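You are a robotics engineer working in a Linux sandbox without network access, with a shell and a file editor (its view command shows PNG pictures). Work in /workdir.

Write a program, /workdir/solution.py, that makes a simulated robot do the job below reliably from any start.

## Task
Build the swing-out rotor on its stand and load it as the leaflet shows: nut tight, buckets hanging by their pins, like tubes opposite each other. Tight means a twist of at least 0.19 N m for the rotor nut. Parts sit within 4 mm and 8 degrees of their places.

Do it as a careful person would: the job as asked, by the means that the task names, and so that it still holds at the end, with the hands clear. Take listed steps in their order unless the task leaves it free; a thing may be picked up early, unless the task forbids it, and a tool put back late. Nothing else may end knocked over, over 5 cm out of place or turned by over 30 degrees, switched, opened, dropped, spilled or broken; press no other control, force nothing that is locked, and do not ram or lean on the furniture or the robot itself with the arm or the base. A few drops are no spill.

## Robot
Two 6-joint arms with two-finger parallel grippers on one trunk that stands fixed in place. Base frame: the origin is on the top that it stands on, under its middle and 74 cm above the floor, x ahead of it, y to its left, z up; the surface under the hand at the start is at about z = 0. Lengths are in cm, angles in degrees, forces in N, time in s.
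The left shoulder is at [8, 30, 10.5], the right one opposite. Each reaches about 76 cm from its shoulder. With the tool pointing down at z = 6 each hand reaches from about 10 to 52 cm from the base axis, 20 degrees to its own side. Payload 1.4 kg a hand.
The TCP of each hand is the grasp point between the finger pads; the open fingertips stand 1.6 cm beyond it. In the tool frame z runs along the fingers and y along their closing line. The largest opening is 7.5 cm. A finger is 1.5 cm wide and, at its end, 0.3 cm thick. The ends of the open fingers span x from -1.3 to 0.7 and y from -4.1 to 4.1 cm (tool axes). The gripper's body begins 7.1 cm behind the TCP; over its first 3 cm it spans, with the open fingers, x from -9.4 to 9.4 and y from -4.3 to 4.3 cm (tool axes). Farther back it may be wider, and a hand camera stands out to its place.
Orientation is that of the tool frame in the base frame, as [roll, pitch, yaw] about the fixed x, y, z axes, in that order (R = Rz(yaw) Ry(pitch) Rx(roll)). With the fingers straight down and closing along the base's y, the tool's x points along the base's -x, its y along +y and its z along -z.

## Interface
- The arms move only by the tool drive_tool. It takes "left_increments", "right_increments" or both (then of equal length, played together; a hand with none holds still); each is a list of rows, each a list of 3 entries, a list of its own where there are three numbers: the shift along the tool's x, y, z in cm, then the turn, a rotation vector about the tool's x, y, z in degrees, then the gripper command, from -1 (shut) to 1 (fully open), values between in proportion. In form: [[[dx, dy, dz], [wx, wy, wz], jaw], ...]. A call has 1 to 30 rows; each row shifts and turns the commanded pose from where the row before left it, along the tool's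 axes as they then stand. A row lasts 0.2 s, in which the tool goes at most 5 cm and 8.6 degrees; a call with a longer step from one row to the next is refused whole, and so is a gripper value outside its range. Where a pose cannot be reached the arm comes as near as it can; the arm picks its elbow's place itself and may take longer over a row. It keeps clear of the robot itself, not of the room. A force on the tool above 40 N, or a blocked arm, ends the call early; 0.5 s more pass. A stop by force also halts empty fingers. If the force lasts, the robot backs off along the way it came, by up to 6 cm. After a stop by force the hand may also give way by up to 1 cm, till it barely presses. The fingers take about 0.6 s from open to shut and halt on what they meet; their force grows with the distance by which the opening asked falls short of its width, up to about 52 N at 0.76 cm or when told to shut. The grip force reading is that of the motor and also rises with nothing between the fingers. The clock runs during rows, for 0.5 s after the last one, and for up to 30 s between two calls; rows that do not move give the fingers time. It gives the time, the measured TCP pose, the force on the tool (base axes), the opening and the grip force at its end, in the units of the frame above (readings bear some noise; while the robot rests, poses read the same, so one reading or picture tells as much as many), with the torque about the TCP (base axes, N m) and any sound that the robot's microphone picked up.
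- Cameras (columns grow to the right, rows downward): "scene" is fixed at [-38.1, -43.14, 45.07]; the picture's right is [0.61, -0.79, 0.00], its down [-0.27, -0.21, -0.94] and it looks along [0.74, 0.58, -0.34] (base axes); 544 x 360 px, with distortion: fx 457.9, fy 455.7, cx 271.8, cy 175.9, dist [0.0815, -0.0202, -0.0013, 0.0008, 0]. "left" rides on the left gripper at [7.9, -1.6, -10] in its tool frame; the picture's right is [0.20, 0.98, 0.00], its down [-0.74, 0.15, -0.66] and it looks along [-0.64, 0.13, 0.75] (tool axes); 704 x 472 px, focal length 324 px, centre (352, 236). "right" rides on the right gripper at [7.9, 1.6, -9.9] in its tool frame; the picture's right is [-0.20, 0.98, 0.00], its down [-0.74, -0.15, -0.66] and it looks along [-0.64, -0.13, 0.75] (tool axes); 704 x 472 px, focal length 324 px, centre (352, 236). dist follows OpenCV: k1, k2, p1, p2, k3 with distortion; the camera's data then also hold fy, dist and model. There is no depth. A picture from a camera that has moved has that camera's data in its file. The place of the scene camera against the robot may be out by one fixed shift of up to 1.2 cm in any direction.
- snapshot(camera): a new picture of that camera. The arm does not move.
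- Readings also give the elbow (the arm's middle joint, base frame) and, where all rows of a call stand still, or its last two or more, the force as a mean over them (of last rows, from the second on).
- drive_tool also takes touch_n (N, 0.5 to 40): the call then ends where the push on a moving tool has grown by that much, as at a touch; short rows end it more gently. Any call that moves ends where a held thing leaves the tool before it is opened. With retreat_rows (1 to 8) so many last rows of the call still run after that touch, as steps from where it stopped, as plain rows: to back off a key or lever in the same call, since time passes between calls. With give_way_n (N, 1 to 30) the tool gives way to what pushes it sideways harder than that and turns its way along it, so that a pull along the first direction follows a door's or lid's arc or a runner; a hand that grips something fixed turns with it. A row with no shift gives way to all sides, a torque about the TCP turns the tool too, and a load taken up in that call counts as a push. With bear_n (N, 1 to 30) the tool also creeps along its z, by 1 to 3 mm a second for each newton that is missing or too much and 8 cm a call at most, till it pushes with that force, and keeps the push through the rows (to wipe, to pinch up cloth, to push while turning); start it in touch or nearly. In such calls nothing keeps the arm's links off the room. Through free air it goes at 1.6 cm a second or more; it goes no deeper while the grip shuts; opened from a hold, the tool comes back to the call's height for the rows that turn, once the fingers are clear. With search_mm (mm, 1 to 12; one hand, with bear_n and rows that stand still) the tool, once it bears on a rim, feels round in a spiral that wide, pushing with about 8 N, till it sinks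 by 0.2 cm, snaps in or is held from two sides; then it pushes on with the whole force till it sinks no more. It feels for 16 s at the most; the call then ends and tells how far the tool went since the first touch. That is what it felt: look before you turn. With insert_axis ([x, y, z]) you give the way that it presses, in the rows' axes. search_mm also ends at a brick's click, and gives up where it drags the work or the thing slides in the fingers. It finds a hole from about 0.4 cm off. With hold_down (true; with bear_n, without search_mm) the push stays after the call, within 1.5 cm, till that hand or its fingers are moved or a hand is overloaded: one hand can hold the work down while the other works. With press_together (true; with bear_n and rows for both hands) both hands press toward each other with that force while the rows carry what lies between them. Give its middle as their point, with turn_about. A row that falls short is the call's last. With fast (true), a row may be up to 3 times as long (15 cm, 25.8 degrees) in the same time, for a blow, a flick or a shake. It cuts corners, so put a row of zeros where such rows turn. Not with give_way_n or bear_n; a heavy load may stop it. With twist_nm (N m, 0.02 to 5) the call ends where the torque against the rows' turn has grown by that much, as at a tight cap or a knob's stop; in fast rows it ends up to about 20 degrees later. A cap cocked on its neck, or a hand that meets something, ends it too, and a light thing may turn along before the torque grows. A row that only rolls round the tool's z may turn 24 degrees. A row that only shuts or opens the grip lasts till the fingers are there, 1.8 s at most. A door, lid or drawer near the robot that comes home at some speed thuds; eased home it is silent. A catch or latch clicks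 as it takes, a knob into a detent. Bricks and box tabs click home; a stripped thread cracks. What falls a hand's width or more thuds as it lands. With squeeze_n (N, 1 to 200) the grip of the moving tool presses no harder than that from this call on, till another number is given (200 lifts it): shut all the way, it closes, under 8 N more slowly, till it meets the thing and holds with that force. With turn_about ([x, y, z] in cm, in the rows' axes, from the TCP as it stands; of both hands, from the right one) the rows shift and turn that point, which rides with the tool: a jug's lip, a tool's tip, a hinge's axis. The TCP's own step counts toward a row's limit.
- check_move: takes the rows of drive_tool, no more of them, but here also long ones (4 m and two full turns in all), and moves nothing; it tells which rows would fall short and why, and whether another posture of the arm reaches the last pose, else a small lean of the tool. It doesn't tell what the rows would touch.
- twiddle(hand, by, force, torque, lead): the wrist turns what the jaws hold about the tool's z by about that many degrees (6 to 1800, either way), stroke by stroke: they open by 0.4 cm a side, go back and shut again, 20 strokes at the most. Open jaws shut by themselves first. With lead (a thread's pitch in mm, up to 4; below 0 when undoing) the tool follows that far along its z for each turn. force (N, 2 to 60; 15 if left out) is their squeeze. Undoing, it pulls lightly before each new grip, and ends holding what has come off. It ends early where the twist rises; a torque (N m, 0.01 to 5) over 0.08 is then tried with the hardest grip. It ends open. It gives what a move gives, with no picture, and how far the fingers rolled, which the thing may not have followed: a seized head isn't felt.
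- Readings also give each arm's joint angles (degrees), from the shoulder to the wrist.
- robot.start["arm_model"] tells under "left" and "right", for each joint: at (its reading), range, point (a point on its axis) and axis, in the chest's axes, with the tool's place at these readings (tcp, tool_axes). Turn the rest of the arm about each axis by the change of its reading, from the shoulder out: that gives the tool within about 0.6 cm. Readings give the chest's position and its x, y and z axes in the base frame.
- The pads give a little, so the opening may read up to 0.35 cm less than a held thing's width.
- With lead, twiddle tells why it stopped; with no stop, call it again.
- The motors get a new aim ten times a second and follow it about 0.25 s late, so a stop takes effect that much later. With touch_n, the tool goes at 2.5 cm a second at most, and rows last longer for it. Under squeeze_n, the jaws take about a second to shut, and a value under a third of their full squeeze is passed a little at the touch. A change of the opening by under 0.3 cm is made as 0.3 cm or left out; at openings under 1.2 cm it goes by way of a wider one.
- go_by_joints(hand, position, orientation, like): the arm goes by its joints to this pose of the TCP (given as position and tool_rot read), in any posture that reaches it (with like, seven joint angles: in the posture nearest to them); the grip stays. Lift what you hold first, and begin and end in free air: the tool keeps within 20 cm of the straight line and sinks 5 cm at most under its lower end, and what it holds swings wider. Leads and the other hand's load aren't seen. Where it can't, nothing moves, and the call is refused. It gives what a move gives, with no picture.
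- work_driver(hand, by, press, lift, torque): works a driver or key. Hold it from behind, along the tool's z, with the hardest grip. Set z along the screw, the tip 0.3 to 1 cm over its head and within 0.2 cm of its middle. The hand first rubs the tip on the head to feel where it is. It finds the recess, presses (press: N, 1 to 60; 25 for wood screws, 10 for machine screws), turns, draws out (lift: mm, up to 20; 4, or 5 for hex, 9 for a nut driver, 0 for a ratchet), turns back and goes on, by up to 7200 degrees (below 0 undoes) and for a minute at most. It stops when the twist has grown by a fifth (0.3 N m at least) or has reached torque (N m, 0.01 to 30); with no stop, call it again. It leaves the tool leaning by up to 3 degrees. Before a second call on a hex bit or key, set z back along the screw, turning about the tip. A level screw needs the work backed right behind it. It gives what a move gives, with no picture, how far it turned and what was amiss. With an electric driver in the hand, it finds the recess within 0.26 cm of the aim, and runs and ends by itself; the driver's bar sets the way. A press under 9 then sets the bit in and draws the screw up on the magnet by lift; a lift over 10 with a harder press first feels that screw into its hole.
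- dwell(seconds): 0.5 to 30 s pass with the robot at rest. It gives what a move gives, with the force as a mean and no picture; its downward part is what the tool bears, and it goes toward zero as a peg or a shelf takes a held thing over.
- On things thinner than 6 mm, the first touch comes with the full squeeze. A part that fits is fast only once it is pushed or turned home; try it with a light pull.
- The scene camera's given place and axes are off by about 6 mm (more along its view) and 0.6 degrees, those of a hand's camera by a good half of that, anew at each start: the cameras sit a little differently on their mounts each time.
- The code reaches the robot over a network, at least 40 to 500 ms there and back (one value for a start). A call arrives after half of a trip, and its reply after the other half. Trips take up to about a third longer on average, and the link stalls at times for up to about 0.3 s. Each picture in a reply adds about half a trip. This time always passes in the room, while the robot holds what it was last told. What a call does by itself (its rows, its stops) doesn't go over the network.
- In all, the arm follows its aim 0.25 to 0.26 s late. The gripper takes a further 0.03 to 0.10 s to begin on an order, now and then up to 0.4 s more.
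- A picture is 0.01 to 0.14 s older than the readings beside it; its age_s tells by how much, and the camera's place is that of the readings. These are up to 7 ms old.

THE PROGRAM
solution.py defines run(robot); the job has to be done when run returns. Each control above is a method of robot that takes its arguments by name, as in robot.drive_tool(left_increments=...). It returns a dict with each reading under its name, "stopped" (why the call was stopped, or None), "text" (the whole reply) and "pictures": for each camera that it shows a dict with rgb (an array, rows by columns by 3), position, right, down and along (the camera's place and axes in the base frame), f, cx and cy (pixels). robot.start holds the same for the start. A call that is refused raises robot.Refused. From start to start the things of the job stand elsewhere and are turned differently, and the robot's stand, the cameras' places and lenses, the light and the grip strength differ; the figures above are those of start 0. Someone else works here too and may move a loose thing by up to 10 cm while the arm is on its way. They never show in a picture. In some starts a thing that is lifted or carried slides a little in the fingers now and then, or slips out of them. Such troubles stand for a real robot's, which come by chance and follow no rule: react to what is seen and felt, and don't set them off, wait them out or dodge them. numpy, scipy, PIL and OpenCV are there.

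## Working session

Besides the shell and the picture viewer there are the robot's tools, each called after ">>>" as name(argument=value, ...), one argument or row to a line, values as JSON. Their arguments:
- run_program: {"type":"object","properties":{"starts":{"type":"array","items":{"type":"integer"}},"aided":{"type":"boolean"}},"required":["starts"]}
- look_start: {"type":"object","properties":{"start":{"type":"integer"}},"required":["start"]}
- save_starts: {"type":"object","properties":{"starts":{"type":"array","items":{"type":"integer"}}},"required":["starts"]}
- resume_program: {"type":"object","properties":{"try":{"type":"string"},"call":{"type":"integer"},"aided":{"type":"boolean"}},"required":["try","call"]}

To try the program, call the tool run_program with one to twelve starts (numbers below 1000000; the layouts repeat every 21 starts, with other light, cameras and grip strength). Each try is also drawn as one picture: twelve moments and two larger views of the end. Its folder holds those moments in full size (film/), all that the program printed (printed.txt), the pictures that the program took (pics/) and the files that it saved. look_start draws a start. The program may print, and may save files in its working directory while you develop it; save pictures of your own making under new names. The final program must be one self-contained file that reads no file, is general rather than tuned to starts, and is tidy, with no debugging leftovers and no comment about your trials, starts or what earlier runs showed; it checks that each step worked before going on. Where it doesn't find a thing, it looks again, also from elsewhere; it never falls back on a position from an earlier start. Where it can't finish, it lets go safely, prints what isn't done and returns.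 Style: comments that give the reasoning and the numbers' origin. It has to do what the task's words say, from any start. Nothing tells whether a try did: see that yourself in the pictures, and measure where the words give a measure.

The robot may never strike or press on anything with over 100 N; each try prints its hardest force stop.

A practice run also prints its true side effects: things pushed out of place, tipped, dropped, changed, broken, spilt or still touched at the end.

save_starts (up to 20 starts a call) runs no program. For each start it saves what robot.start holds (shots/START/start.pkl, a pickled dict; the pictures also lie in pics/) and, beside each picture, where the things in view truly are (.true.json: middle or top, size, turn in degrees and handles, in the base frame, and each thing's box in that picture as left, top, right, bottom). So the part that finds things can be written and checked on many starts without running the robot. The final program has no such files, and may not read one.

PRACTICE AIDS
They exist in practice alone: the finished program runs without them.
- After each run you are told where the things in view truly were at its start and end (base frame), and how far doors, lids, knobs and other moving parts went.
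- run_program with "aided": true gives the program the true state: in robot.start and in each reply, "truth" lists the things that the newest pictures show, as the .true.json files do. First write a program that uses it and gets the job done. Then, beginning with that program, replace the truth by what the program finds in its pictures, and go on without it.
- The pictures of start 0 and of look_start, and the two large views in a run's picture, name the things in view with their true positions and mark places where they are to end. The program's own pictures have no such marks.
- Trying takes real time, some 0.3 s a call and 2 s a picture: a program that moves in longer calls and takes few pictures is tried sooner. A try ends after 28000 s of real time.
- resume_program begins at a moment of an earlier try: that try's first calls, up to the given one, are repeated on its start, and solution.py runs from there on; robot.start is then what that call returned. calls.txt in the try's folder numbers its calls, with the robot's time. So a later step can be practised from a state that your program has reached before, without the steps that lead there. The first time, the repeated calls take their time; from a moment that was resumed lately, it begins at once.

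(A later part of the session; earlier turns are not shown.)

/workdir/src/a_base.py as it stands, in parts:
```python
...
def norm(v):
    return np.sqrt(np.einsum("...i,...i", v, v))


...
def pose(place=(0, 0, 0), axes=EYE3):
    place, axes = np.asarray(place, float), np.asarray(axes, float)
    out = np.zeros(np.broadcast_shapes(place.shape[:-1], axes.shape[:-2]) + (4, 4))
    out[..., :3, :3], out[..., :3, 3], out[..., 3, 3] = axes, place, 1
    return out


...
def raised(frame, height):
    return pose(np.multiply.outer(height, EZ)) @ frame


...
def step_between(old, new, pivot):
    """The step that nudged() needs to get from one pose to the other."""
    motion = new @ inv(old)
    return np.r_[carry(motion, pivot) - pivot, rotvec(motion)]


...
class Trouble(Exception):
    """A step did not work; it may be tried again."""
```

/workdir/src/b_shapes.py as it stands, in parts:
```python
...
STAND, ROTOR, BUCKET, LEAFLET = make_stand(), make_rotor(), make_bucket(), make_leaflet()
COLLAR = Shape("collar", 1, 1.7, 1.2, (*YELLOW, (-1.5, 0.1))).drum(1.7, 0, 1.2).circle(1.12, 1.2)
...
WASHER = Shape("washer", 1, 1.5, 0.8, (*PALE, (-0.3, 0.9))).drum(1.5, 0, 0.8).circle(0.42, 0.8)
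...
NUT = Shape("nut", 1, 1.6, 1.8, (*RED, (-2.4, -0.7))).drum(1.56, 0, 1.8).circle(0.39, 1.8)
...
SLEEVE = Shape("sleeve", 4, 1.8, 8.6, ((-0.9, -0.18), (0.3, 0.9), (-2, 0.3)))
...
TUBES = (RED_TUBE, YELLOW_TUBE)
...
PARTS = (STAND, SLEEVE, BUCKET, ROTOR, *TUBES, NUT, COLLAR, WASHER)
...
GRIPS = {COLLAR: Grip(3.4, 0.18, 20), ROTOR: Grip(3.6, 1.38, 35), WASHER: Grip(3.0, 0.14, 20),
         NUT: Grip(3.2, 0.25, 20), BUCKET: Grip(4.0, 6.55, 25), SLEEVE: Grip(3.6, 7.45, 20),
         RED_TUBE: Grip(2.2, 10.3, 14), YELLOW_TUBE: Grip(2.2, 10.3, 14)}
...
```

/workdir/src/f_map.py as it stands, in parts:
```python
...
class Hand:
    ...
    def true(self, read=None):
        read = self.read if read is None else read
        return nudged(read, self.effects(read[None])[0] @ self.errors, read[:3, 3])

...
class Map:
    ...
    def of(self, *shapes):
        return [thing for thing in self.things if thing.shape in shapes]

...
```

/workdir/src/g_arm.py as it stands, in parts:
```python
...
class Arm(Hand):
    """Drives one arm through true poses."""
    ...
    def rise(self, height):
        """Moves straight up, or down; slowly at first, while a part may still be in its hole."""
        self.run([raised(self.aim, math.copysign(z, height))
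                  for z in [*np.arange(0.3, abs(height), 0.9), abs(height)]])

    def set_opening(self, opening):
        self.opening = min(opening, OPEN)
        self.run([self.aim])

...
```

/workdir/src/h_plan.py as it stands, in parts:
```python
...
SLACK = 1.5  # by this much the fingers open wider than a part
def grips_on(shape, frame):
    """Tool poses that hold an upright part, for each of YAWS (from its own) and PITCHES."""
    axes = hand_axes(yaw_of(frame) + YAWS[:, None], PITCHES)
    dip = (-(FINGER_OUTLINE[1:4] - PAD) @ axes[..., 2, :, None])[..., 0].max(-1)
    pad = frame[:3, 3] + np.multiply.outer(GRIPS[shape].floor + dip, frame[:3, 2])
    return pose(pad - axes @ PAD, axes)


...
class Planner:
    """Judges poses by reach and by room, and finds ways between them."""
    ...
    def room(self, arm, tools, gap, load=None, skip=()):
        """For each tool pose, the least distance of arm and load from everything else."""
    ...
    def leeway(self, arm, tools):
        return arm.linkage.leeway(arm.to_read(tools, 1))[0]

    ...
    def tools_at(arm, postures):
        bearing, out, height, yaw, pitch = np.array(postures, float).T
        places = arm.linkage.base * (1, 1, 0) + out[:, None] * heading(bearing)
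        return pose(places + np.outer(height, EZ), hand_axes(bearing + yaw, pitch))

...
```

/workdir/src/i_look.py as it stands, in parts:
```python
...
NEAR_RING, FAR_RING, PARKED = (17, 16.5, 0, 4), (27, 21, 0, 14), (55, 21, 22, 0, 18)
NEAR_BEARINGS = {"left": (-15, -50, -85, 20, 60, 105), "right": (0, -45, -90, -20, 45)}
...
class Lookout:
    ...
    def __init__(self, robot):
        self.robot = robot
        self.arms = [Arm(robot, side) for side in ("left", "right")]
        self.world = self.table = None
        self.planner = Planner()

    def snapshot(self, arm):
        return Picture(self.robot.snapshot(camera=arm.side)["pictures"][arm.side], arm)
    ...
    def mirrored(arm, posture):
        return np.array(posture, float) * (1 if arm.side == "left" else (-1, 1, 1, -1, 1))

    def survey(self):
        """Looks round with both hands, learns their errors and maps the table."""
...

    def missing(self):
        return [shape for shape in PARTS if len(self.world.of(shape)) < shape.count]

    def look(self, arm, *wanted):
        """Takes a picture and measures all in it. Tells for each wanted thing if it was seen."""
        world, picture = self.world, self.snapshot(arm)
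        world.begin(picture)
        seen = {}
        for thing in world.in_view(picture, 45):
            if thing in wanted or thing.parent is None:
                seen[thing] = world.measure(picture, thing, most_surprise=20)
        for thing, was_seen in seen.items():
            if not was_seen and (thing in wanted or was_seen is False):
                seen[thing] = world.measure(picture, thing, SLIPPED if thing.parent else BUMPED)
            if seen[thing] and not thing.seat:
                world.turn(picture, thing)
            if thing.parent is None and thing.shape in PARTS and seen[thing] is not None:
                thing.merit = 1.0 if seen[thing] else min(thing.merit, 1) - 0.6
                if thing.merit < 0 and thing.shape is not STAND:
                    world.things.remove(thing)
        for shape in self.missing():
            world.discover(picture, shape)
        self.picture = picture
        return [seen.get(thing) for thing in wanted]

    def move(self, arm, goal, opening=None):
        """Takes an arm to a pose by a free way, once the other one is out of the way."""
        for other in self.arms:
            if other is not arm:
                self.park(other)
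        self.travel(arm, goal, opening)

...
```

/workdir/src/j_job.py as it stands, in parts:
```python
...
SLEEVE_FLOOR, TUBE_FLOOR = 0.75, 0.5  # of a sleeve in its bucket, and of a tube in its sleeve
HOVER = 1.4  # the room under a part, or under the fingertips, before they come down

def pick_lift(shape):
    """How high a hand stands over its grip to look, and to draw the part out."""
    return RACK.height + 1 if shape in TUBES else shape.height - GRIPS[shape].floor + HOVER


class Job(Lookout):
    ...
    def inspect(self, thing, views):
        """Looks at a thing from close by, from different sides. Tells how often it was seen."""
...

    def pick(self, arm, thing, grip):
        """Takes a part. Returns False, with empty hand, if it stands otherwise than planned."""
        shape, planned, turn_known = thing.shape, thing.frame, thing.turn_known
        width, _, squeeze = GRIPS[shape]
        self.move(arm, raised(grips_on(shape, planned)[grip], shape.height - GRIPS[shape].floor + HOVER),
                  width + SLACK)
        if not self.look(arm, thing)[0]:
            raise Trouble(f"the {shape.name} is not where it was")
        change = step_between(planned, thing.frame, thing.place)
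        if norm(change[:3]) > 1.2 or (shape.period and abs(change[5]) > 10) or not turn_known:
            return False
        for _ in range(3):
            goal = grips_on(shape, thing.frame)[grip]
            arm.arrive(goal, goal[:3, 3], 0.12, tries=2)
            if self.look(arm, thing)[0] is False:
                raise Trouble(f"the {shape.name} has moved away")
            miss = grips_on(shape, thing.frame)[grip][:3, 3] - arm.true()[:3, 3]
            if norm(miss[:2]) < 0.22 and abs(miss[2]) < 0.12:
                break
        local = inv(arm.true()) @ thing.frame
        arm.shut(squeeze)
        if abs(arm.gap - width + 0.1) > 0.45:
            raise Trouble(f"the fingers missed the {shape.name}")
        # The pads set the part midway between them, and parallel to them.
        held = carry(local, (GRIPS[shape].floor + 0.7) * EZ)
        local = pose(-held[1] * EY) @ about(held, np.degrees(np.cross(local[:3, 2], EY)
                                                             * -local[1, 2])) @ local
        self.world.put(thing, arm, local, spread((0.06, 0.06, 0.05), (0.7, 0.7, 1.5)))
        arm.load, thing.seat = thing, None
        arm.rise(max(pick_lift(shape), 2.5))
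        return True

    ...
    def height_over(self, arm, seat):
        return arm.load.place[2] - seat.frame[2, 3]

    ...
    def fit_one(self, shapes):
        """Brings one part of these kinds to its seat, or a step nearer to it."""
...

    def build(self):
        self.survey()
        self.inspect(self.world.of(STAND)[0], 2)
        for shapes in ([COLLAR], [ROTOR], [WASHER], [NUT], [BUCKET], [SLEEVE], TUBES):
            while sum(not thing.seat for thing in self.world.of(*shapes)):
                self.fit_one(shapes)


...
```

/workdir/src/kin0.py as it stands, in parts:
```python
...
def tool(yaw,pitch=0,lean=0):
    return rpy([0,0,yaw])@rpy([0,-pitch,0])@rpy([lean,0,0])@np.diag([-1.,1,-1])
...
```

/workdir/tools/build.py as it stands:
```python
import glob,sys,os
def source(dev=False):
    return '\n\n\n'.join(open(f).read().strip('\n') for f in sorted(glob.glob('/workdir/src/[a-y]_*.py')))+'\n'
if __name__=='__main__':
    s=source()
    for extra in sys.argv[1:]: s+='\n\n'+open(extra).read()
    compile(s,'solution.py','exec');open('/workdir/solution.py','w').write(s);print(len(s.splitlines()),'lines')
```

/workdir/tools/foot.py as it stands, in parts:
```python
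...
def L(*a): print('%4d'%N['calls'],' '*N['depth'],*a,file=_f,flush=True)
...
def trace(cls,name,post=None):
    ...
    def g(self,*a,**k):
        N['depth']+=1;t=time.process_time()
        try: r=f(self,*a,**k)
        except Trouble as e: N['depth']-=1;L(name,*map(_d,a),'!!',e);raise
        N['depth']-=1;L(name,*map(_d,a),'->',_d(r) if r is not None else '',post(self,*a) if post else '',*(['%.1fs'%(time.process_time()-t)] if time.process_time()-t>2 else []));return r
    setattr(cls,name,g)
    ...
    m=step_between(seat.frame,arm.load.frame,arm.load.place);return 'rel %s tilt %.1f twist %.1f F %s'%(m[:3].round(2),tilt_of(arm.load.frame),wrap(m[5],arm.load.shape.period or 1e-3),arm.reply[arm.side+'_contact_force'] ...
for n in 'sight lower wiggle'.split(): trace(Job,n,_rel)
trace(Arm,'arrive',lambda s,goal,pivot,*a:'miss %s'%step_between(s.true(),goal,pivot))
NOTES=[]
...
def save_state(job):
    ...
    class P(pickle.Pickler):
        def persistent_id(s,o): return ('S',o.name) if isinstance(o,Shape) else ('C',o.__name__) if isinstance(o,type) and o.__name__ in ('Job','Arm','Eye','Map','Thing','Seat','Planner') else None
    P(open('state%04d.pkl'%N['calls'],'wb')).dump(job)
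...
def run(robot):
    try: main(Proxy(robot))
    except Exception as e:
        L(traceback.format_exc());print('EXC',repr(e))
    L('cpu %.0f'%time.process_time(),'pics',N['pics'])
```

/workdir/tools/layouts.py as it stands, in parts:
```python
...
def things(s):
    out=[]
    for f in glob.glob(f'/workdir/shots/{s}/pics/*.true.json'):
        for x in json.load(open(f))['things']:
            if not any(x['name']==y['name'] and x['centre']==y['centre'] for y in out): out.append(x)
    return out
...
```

```bash
cd /workdir; cat runs/009_start0/dev.txt | cut -c1-260
```

```text
  43  survey ->   19.7s
  43  leaflet[62.8 23.8 -0. ]/7y-97 stand[35.2 18.8 -0. ]/10y-12 sleeve[38.9 30.3  0. ]/6 bucket[41.7 46.7 -0. ]/7 rotor[20.4 39.7  0. ]/6y86 yellow tube[45.7 -8.3  0.6]/8 collar[33.8  2.1 -0. ]/10 washer[24.2 21.9  0. ]/4 sleeve[ 14.8 -14.3   0. ]/6 sleeve[18
  43  [array([ 0.1,  0.5, -0.1,  0.2, -0.5, -2.2]), array([-0.5,  0.4,  0.1, -1.2,  0.9, -0.6])]
  46   look#21 l [True] sta q0.75 s0.78 x1
  48   look#22 l [True] sta q0.74 s0.67 x3
  48  inspect stand[35.2 18.8 -0. ] 2 -> 2 
  48  Traceback (most recent call last):
  File "solution.py", line 1790, in run
    try: main(Proxy(robot))
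         ~~~~^^^^^^^^^^^^^^
  File "solution.py", line 1788, in main
    robot.job=Job(robot);robot.job.build()
                         ~~~~~~~~~~~~~~~^^
  File "solution.py", line 1694, in build
    self.fit_one(shapes)
    ~~~~~~~~~~~~^^^^^^^^
  File "solution.py", line 1777, in fit_one
    save_state(self);L('=== state saved',_d(a));return _fit(self,*a)
    ~~~~~~~~~~^^^^^^
  File "solution.py", line 1766, in save_state
    P(open('state%04d.pkl'%N['calls'],'wb')).dump(job)
    ~~~~~~~~~~~~~~~~~~~~~~~~~~~~~~~~~~~~~~~~~~~~~^^^^^
_pickle.PicklingError: Can't pickle <class '<run_path>.Linkage'>: import of module '<run_path>' failed

  48  cpu 20 pics 23
```

```bash
cd /workdir; sed -i "s/o.__name__ in ('Job','Arm','Eye','Map','Thing','Seat','Planner')/globals().get(o.__name__) is o/" tools/foot.py; python3 tools/build.py tools/foot.py
```

```text
1793 lines
```

>>> run_program(
  starts=[0],
  aided=true,
)

```text
start 0: the program ran to its end; ended at 184 s after 81 calls; force stops 0; side effects: none; picture: runs/010_start0/film.png
truly, at the start (base frame, cm): rotor stand middle [35.1, 18.9, 6.3], turned -13.0 degrees; collar middle [33.8, 2.3, 0.6], turned -135.0 degrees; rotor middle [20.4, 39.6, 1.3], turned 86.0 degrees; thick washer middle [24.2, 21.9, 0.4], turned -73.0 degrees; swing bucket middle [12.7, 56.7, 4.0], turned -167.0 degrees; tube sleeve middle [38.7, 30.3, 4.3], turned 139.0 degrees; yellow tube middle [46.4, -3.7, 6.6], turned -101.0 degrees; swing bucket middle [20.7, 61.7, 4.0], turned -8.0 degrees; tube sleeve middle [18.0, 9.5, 4.3], turned -111.0 degrees; red tube middle [43.9, -16.7, 6.6], turned -101.0 degrees; swing bucket middle [41.5, 46.6, 4.0], turned -25.0 degrees; tube sleeve middle [35.3, -22.6, 4.3], turned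 -45.0 degrees; yellow tube middle [45.6, -8.1, 6.6], turned -101.0 degrees; swing bucket middle [42.6, 37.1, 4.0], turned 100.0 degrees; tube sleeve middle [14.9, -14.1, 4.3], turned -22.0 degrees; red tube middle [44.8, -12.4, 6.6], turned -101.0 degrees
truly, at the end (base frame, cm): rotor stand middle [35.1, 18.9, 6.3], turned -13.0 degrees; collar middle [35.1, 18.8, 7.2], turned -113.0 degrees; rotor middle [20.5, 45.7, 1.3], turned 85.0 degrees; thick washer middle [24.2, 21.9, 0.4], turned -73.0 degrees; swing bucket middle [12.7, 56.7, 4.0], turned -167.0 degrees; tube sleeve middle [38.7, 30.3, 4.3], turned 139.0 degrees; yellow tube middle [46.4, -3.7, 6.6], turned -101.0 degrees; swing bucket middle [20.7, 61.7, 4.0], turned -8.0 degrees; tube sleeve middle [18.0, 9.5, 4.3], turned -111.0 degrees; swing bucket middle [41.5, 46.6, 4.0], turned -25.0 degrees; yellow tube middle [45.6, -8.1, 6.6], turned -101.0 degrees; swing bucket middle [42.6, 37.1, 4.0], turned 100.0 degrees; tube sleeve middle [14.9, -14.1, 4.3], turned -22.0 degrees; rotor nut middle [20.6, -6.9, 0.9], turned 59.0 degrees; leaflet middle [62.1, 24.0, 13.3], turned -96.0 degrees
EXC Trouble('the rotor is not where it was')
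```

```bash
cd /workdir; tail -n +7 runs/010_start0/dev.txt | cut -c1-200
```

```text
  48  === state saved ((collar))
  48   plan collar[33.8  2.2 -0. ] seat(stand [35.2 18.9  6.6]) -> (9.06,L,(3,3),seat(stand [35.2 18.9  6.6])) 
  50    look#23 l [True] col q0.87 s1.00 x4
  52    arrive [33.7  2.4  1.7] [33.67  2.38  1.71] 0.12 ->  miss [-0.08 -0.08 -0.09  0.14  0.12  0.13]
  53    look#24 l [True] col q0.86 s1.00 x12
  55   pick L collar[33.6  2.6  1.1] (3,3) -> True gap 3.32 posture [-45.  39.   3.  -0.   5.]
  56    bring L seat(stand [35.2 18.9  6.6]) -> [0. 0. 0.] posture [-21.  31.  15.  -0.   6.]
  57     look#25 l [True, True] sta q0.78 s0.73 x3 | col q0.87 s0.68 x4
  57    sight L seat(stand [35.2 18.9  6.6]) ->  rel [-0.   -0.24  6.81] tilt 1.1 twist 0.0 F [-0.1, -0.6, -1.0]
  59    arrive [34.9 18.9 14.5] [35.18 18.88 12.8 ] 0.12 ->  miss [-0.02 -0.05  0.07 -0.25  0.06 -0.16]
  60     look#26 l [True, True] sta q0.74 s0.70 x21 | col q0.88 s0.69 x1 | sta q0.74 s0.70 x2
  60    sight L seat(stand [35.2 18.8  6.6]) ->  rel [0.14 0.08 6.14] tilt 0.3 twist -0.0 F [2.9, -0.9, 1.3]
  63    arrive [35.  18.9 14.5] [35.19 18.83 12.8 ] 0.12 ->  miss [-0.   -0.08 -0.11 -0.13  0.06 -0.36]
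  64     look#27 l [True, True] sta q0.74 s0.71 x17 | col q0.89 s0.68 x1
  64    sight L seat(stand [35.2 18.9  6.6]) ->  rel [-0.05 -0.04  6.31] tilt 0.1 twist 0.0 F [1.8, -1.9, 0.5]
  68    arrive [35.  18.9 12.2] [35.19 18.86 10.51] 0.04 ->  miss [-0.02 -0.02 -0.08 -0.09  0.19  0.07]
  69     look#28 l [True, True] sta q0.74 s0.69 x3 | col q0.88 s0.66 x1
  69    sight L seat(stand [35.2 18.9  6.6]) ->  rel [ 0.04 -0.01  3.98] tilt 0.1 twist -0.0 F [1.7, -0.5, 1.5]
  70    lower L seat(stand [35.2 18.9  6.6]) 3.10 -> True rel [0.05 0.06 3.02] tilt 0.0 twist 0.0 F [2.1, 0.3, 0.4]
  72     wiggle L seat(stand [35.2 18.9  6.6]) 0.10 ->  rel [0.11 0.07 1.81] tilt 0.3 twist 0.0 F [0.8, -0.7, -1.3]
  74     wiggle L seat(stand [35.2 18.9  6.6]) 0.10 ->  rel [0.1  0.02 0.83] tilt 0.2 twist 0.0 F [-1.6, -1.1, -1.7]
  76     wiggle L seat(stand [35.2 18.9  6.6]) 0.10 ->  rel [0.11 0.04 0.03] tilt 0.5 twist 0.0 F [-0.5, -0.5, 0.3]
  76    lower L seat(stand [35.2 18.9  6.6]) -0.05 -> True rel [0.11 0.04 0.03] tilt 0.5 twist 0.0 F [-0.5, -0.5, 0.3]
  76   insert L seat(stand [35.2 18.9  6.6]) -> [0. 0. 0.] 
  79    look#29 l [True, True] sta q0.69 s0.68 x9 | col q0.94 s0.84 x1
  79   let_go L seat(stand [35.2 18.9  6.6]) [0. 0. 0.] ->  
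  79  fit_one (collar) ->  
  79  === state saved ((rotor))
  79   plan rotor[20.5 39.8  0. ] seat(stand [35.2 18.9  7.8]) -> (9.67,L,(34,3),seat(stand [35.2 18.9  7.8])) 
  81    look#30 l [False] rot q0.18 s0.83 x31 | rot q0.20 s0.83 x14
  81   pick L rotor[20.5 39.8  0. ] (34,3) !! the rotor is not where it was
  81  fit_one (rotor) !! the rotor is not where it was
  81  Traceback (most recent call last):
  File "solution.py", line 1790, in run
    try: main(Proxy(robot))
         ~~~~^^^^^^^^^^^^^^
  File "solution.py", line 1788, in main
    robot.job=Job(robot);robot.job.build()
                         ~~~~~~~~~~~~~~~^^
  File "solution.py", line 1694, in build
    self.fit_one(shapes)
    ~~~~~~~~~~~~^^^^^^^^
  File "solution.py", line 1777, in fit_one
    save_state(self);L('=== state saved',_d(a));return _fit(self,*a)
                                                       ~~~~^^^^^^^^^
  File "solution.py", line 1720, in g
    try: r=f(self,*a,**k)
           ~^^^^^^^^^^^^^
  File "solution.py", line 1683, in fit_one
    if self.pick(arm, thing, grip):
       ~~~~~~~~~^^^^^^^^^^^^^^^^^^
  File "solution.py", line 1720, in g
    try: r=f(self,*a,**k)
           ~^^^^^^^^^^^^^
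  File "solution.py", line 1553, in pick
    raise Trouble(f"the {shape.name} is not where it was")
<run_path>.Trouble: the rotor is not where it was

  81  cpu 23 pics 31
```

```bash
cd /workdir; python3 - <<'E'
s=open('src/i_look.py').read()
s=s.replace('''                thing.merit = 1.0 if seen[thing] else min(thing.merit, 1) - 0.6
                if thing.merit < 0 and thing.shape is not STAND:
                    world.things.remove(thing)
''','''                thing.merit = 1.0 if seen[thing] else min(thing.merit, 1) - 0.6 - (thing in wanted)
                if thing.merit < 0 and thing.shape is not STAND:
                    self.lose(thing)
''')
s=s.replace('''    def missing(self):''','''    def lose(self, thing):
        self.last_seen[thing.shape] = thing.place
        self.world.things.remove(thing)

    def missing(self):''')
s=s.replace("        self.planner = Planner()\n","        self.planner = Planner()\n        self.last_seen = {}\n")
s+='''
    def views_of(self, place):
        """Arms and postures from which a place is in view, from over all that stands."""
        for short, aside in ((7, 0), (16, 0), (5, 22), (5, -22), (-2, 0)):
            for arm in sorted(self.arms, key=lambda arm: norm(place - arm.linkage.base))[:1 + (short == 7)]:
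                bearing, out = self.planner.posture(arm, pose(place))[:2]
                out = np.clip(out - short, 15, 52)
                yield arm, (bearing + aside * 25 / out, out, 16.5, -1.3 * aside, max(5, 1.5 * out - 40))

    def search(self, shapes):
        """Looks for missing parts: around where one was last, and then everywhere."""
        views = [view for shape in shapes if shape in self.last_seen
                 for view in self.views_of(self.last_seen[shape])]
        views += [(arm, self.mirrored(arm, (bearing + shift, *posture)))
                  for shift in (12, -12) for arm in self.arms for posture in (FAR_RING, NEAR_RING)
                  for bearing in sorted(NEAR_BEARINGS[arm.side])]
        for arm, posture in views:
            if not set(shapes) & set(self.missing()):
                return
            goals = raised(self.planner.tools_at(arm, [posture])[0], np.array([0.0, 3.0]))
            good = (self.planner.leeway(arm, goals) > 2) & (self.planner.room(arm, goals, 0.0) > 1.5)
            if good.any():
                self.move(arm, goals[good][0], 0.0)
                self.look(arm)
'''
open('src/i_look.py','w').write(s)

s=open('src/j_job.py').read()
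a=s.index("        self.move(arm, raised(grips_on(shape, planned)");b=s.index("        for _ in range(3):\n            goal = grips_on")
s=s[:a]+'''        low = shape.height - GRIPS[shape].floor + HOVER
        high = self.headroom(arm, grips_on(shape, planned)[grip], width + SLACK, pick_lift(shape), thing)
        for lift in [high] * (high > low + 2) + [low]:
            self.move(arm, raised(grips_on(shape, thing.frame)[grip], lift), width + SLACK)
            seen = self.look(arm, thing)[0]
            if seen is False or (seen is None and lift == low):
                raise Trouble(f"the {shape.name} is not where it was")
            change = step_between(planned, thing.frame, thing.place)
            if (norm(change[:3]) > 1.2 or (shape.period and abs(change[5]) > 10)
                    or thing.turn_known != turn_known):
                return False
        if not turn_known:
            raise Trouble(f"the pins of the {shape.name} are not seen")
'''+s[b:]
s=s.replace("        arm.rise(max(pick_lift(shape), 2.5))\n","        arm.rise(high)\n")
s=s.replace('''    def pick(self, arm, thing, grip):''','''    def headroom(self, arm, tool, gap, least, *skip):
        """How far a hand can go straight up from a pose: at best until it is over all parts."""
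        lifts = np.arange(least, max(12.5 - tool[2, 3], least + 0.5), 1.0)
        tools = raised(tool, lifts)
        free = (self.planner.leeway(arm, tools) > 2) & (self.planner.room(arm, tools, gap, None, skip) > 0.5)
        return lifts[max(np.cumprod(free).sum() - 1, 0)]

    def pick(self, arm, thing, grip):''')
a=s.index("    def build(self):")
s=s[:a]+'''    def recover(self):
        """After a trouble: lifts the hands clear, and puts down what one still holds."""
        for arm in self.arms:
            if arm.parked:
                continue
            arm.run([arm.aim] * 3)
            thing = arm.load
            if thing and abs(arm.gap - GRIPS[thing.shape].width) > 0.6:
                self.lose(thing)
                arm.load = None
            if not arm.load and arm.opening == 0 and arm.gap > 0.4:
                arm.set_opening(arm.gap + 1.1)
            arm.rise(self.headroom(arm, arm.true(), arm.gap, 0.5, *self.world.of(*PARTS)))

    def count_done(self, shapes):
        return sum(bool(thing.seat) for thing in self.world.of(*shapes))

    def fit_all(self, shapes):
        troubles = 0
        while self.count_done(shapes) < sum(shape.count for shape in shapes):
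            try:
                if troubles:
                    self.recover()
                self.search(shapes)
                self.fit_one(shapes)
            except Trouble as trouble:
                print(trouble)
                troubles += 1
                if troubles > 5:
                    raise

    def build(self):
        self.survey()
        self.inspect(self.world.of(STAND)[0], 2)
        for shapes in ORDER:
            self.fit_all(shapes)


def run(robot):
    Job(robot).build()
'''
s=s.replace("HOVER = 1.4","ORDER = ([COLLAR], [ROTOR], [WASHER], [NUT], [BUCKET], [SLEEVE], TUBES)\nHOVER = 1.4")
open('src/j_job.py','w').write(s)
s=open('tools/foot.py').read()
s=s.replace("trace(Arm,'arrive',lambda s,goal,pivot,*a:'miss %s'%step_between(s.true(),goal,pivot))","""_arr,_run=Arm.arrive,Arm.run;TR=[]
def arun(self,*a,**k): _run(self,*a,**k);TR.append(self.true())
def arrive(self,goal,pivot,*a,**k):
    TR.clear()
    try: _arr(self,goal,pivot,*a,**k)
    finally: L('arrive z%.1f'%pivot[2],*[(10*step_between(t,goal,pivot)[:3]).round(1) for t in TR],'rot %.1f'%norm(step_between(TR[-1],goal,pivot)[3:]) if TR else '')
Arm.arrive,Arm.run=arrive,arun
_wig=Job.wiggle
def wig(self,arm,seat,*a): L('before wiggle h %.2f aim-read %.2f'%(self.height_over(arm,seat),arm.aim[2,3]-arm.read[2,3]),arm.reply[arm.side+'_contact_force']);return _wig(self,arm,seat,*a)
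Job.wiggle=wig""").replace("L(traceback.format_exc())","L(traceback.format_exc()[-600:] if not isinstance(e,Trouble) else e)").replace("for n in 'sight lower wiggle'.split()","for n in 'sight lower'.split()")
s=s.replace("N['depth']-=1;L(name,*map(_d,a),'->'","N['depth']-=1;L(name,*(map(_d,a) if name not in('sight','lower','insert','bring') else ()),'->'")
open('tools/foot.py','w').write(s)
E
python3 tools/build.py tools/foot.py
```

```text
1875 lines
```

>>> run_program(
  starts=[0],
  aided=true,
)

```text
start 0: the program ran to its end; ended at 103 s after 48 calls; force stops 0; side effects: none; picture: runs/011_start0/film.png
truly, at the start (base frame, cm): rotor stand middle [35.1, 18.9, 6.3], turned -13.0 degrees; collar middle [33.8, 2.3, 0.6], turned -135.0 degrees; rotor middle [20.4, 39.6, 1.3], turned 86.0 degrees; thick washer middle [24.2, 21.9, 0.4], turned -73.0 degrees; swing bucket middle [12.7, 56.7, 4.0], turned -167.0 degrees; tube sleeve middle [38.7, 30.3, 4.3], turned 139.0 degrees; yellow tube middle [46.4, -3.7, 6.6], turned -101.0 degrees; swing bucket middle [20.7, 61.7, 4.0], turned -8.0 degrees; tube sleeve middle [18.0, 9.5, 4.3], turned -111.0 degrees; red tube middle [43.9, -16.7, 6.6], turned -101.0 degrees; swing bucket middle [41.5, 46.6, 4.0], turned -25.0 degrees; tube sleeve middle [35.3, -22.6, 4.3], turned -45.0 degrees; yellow tube middle [45.6, -8.1, 6.6], turned -101.0 degrees; swing bucket middle [42.6, 37.1, 4.0], turned 100.0 degrees; tube sleeve middle [14.9, -14.1, 4.3], turned -22.0 degrees; red tube middle [44.8, -12.4, 6.6], turned -101.0 degrees
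truly, at the end (base frame, cm): rotor stand middle [35.1, 18.9, 6.3], turned -13.0 degrees; collar middle [33.8, 2.3, 0.6], turned -135.0 degrees; rotor middle [20.4, 39.6, 1.3], turned 86.0 degrees; thick washer middle [24.2, 21.9, 0.4], turned -73.0 degrees; swing bucket middle [12.7, 56.7, 4.0], turned -167.0 degrees; tube sleeve middle [38.7, 30.3, 4.3], turned 139.0 degrees; yellow tube middle [46.4, -3.7, 6.6], turned -101.0 degrees; swing bucket middle [20.7, 61.7, 4.0], turned -8.0 degrees; tube sleeve middle [18.0, 9.5, 4.3], turned -111.0 degrees; red tube middle [43.9, -16.7, 6.6], turned -101.0 degrees; swing bucket middle [41.5, 46.6, 4.0], turned -25.0 degrees; yellow tube middle [45.6, -8.1, 6.6], turned -101.0 degrees; swing bucket middle [42.6, 37.1, 4.0], turned 100.0 degrees; tube sleeve middle [14.9, -14.1, 4.3], turned -22.0 degrees; red tube middle [44.8, -12.4, 6.6], turned -101.0 degrees; rotor nut middle [20.6, -6.9, 0.9], turned 59.0 degrees
EXC TypeError("can't multiply sequence by non-int of type 'numpy.bool'")
```

```bash
cd /workdir; tail -n +7 runs/011_start0/dev.txt | cut -c1-170
```

```text
  48  search (collar) ->  
  48  === state saved ((collar))
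  48   plan collar[33.9  2.2 -0. ] seat(stand [35.2 18.8  6.6]) -> (9.06,L,(35,3),seat(stand [35.2 18.8  6.6])) 
  48    saved',_d(a));return _fit(self,*a)
                                                       ~~~~^^^^^^^^^
  File "solution.py", line 1793, in g
    try: r=f(self,*a,**k)
           ~^^^^^^^^^^^^^
  File "solution.py", line 1726, in fit_one
    if self.pick(arm, thing, grip):
       ~~~~~~~~~^^^^^^^^^^^^^^^^^^
  File "solution.py", line 1793, in g
    try: r=f(self,*a,**k)
           ~^^^^^^^^^^^^^
  File "solution.py", line 1589, in pick
    for lift in [high] * (high > low + 2) + [low]:
                ~~~~~~~^~~~~~~~~~~~~~~~~~
TypeError: can't multiply sequence by non-int of type 'numpy.bool'

  48    cpu 21 pics 23
```

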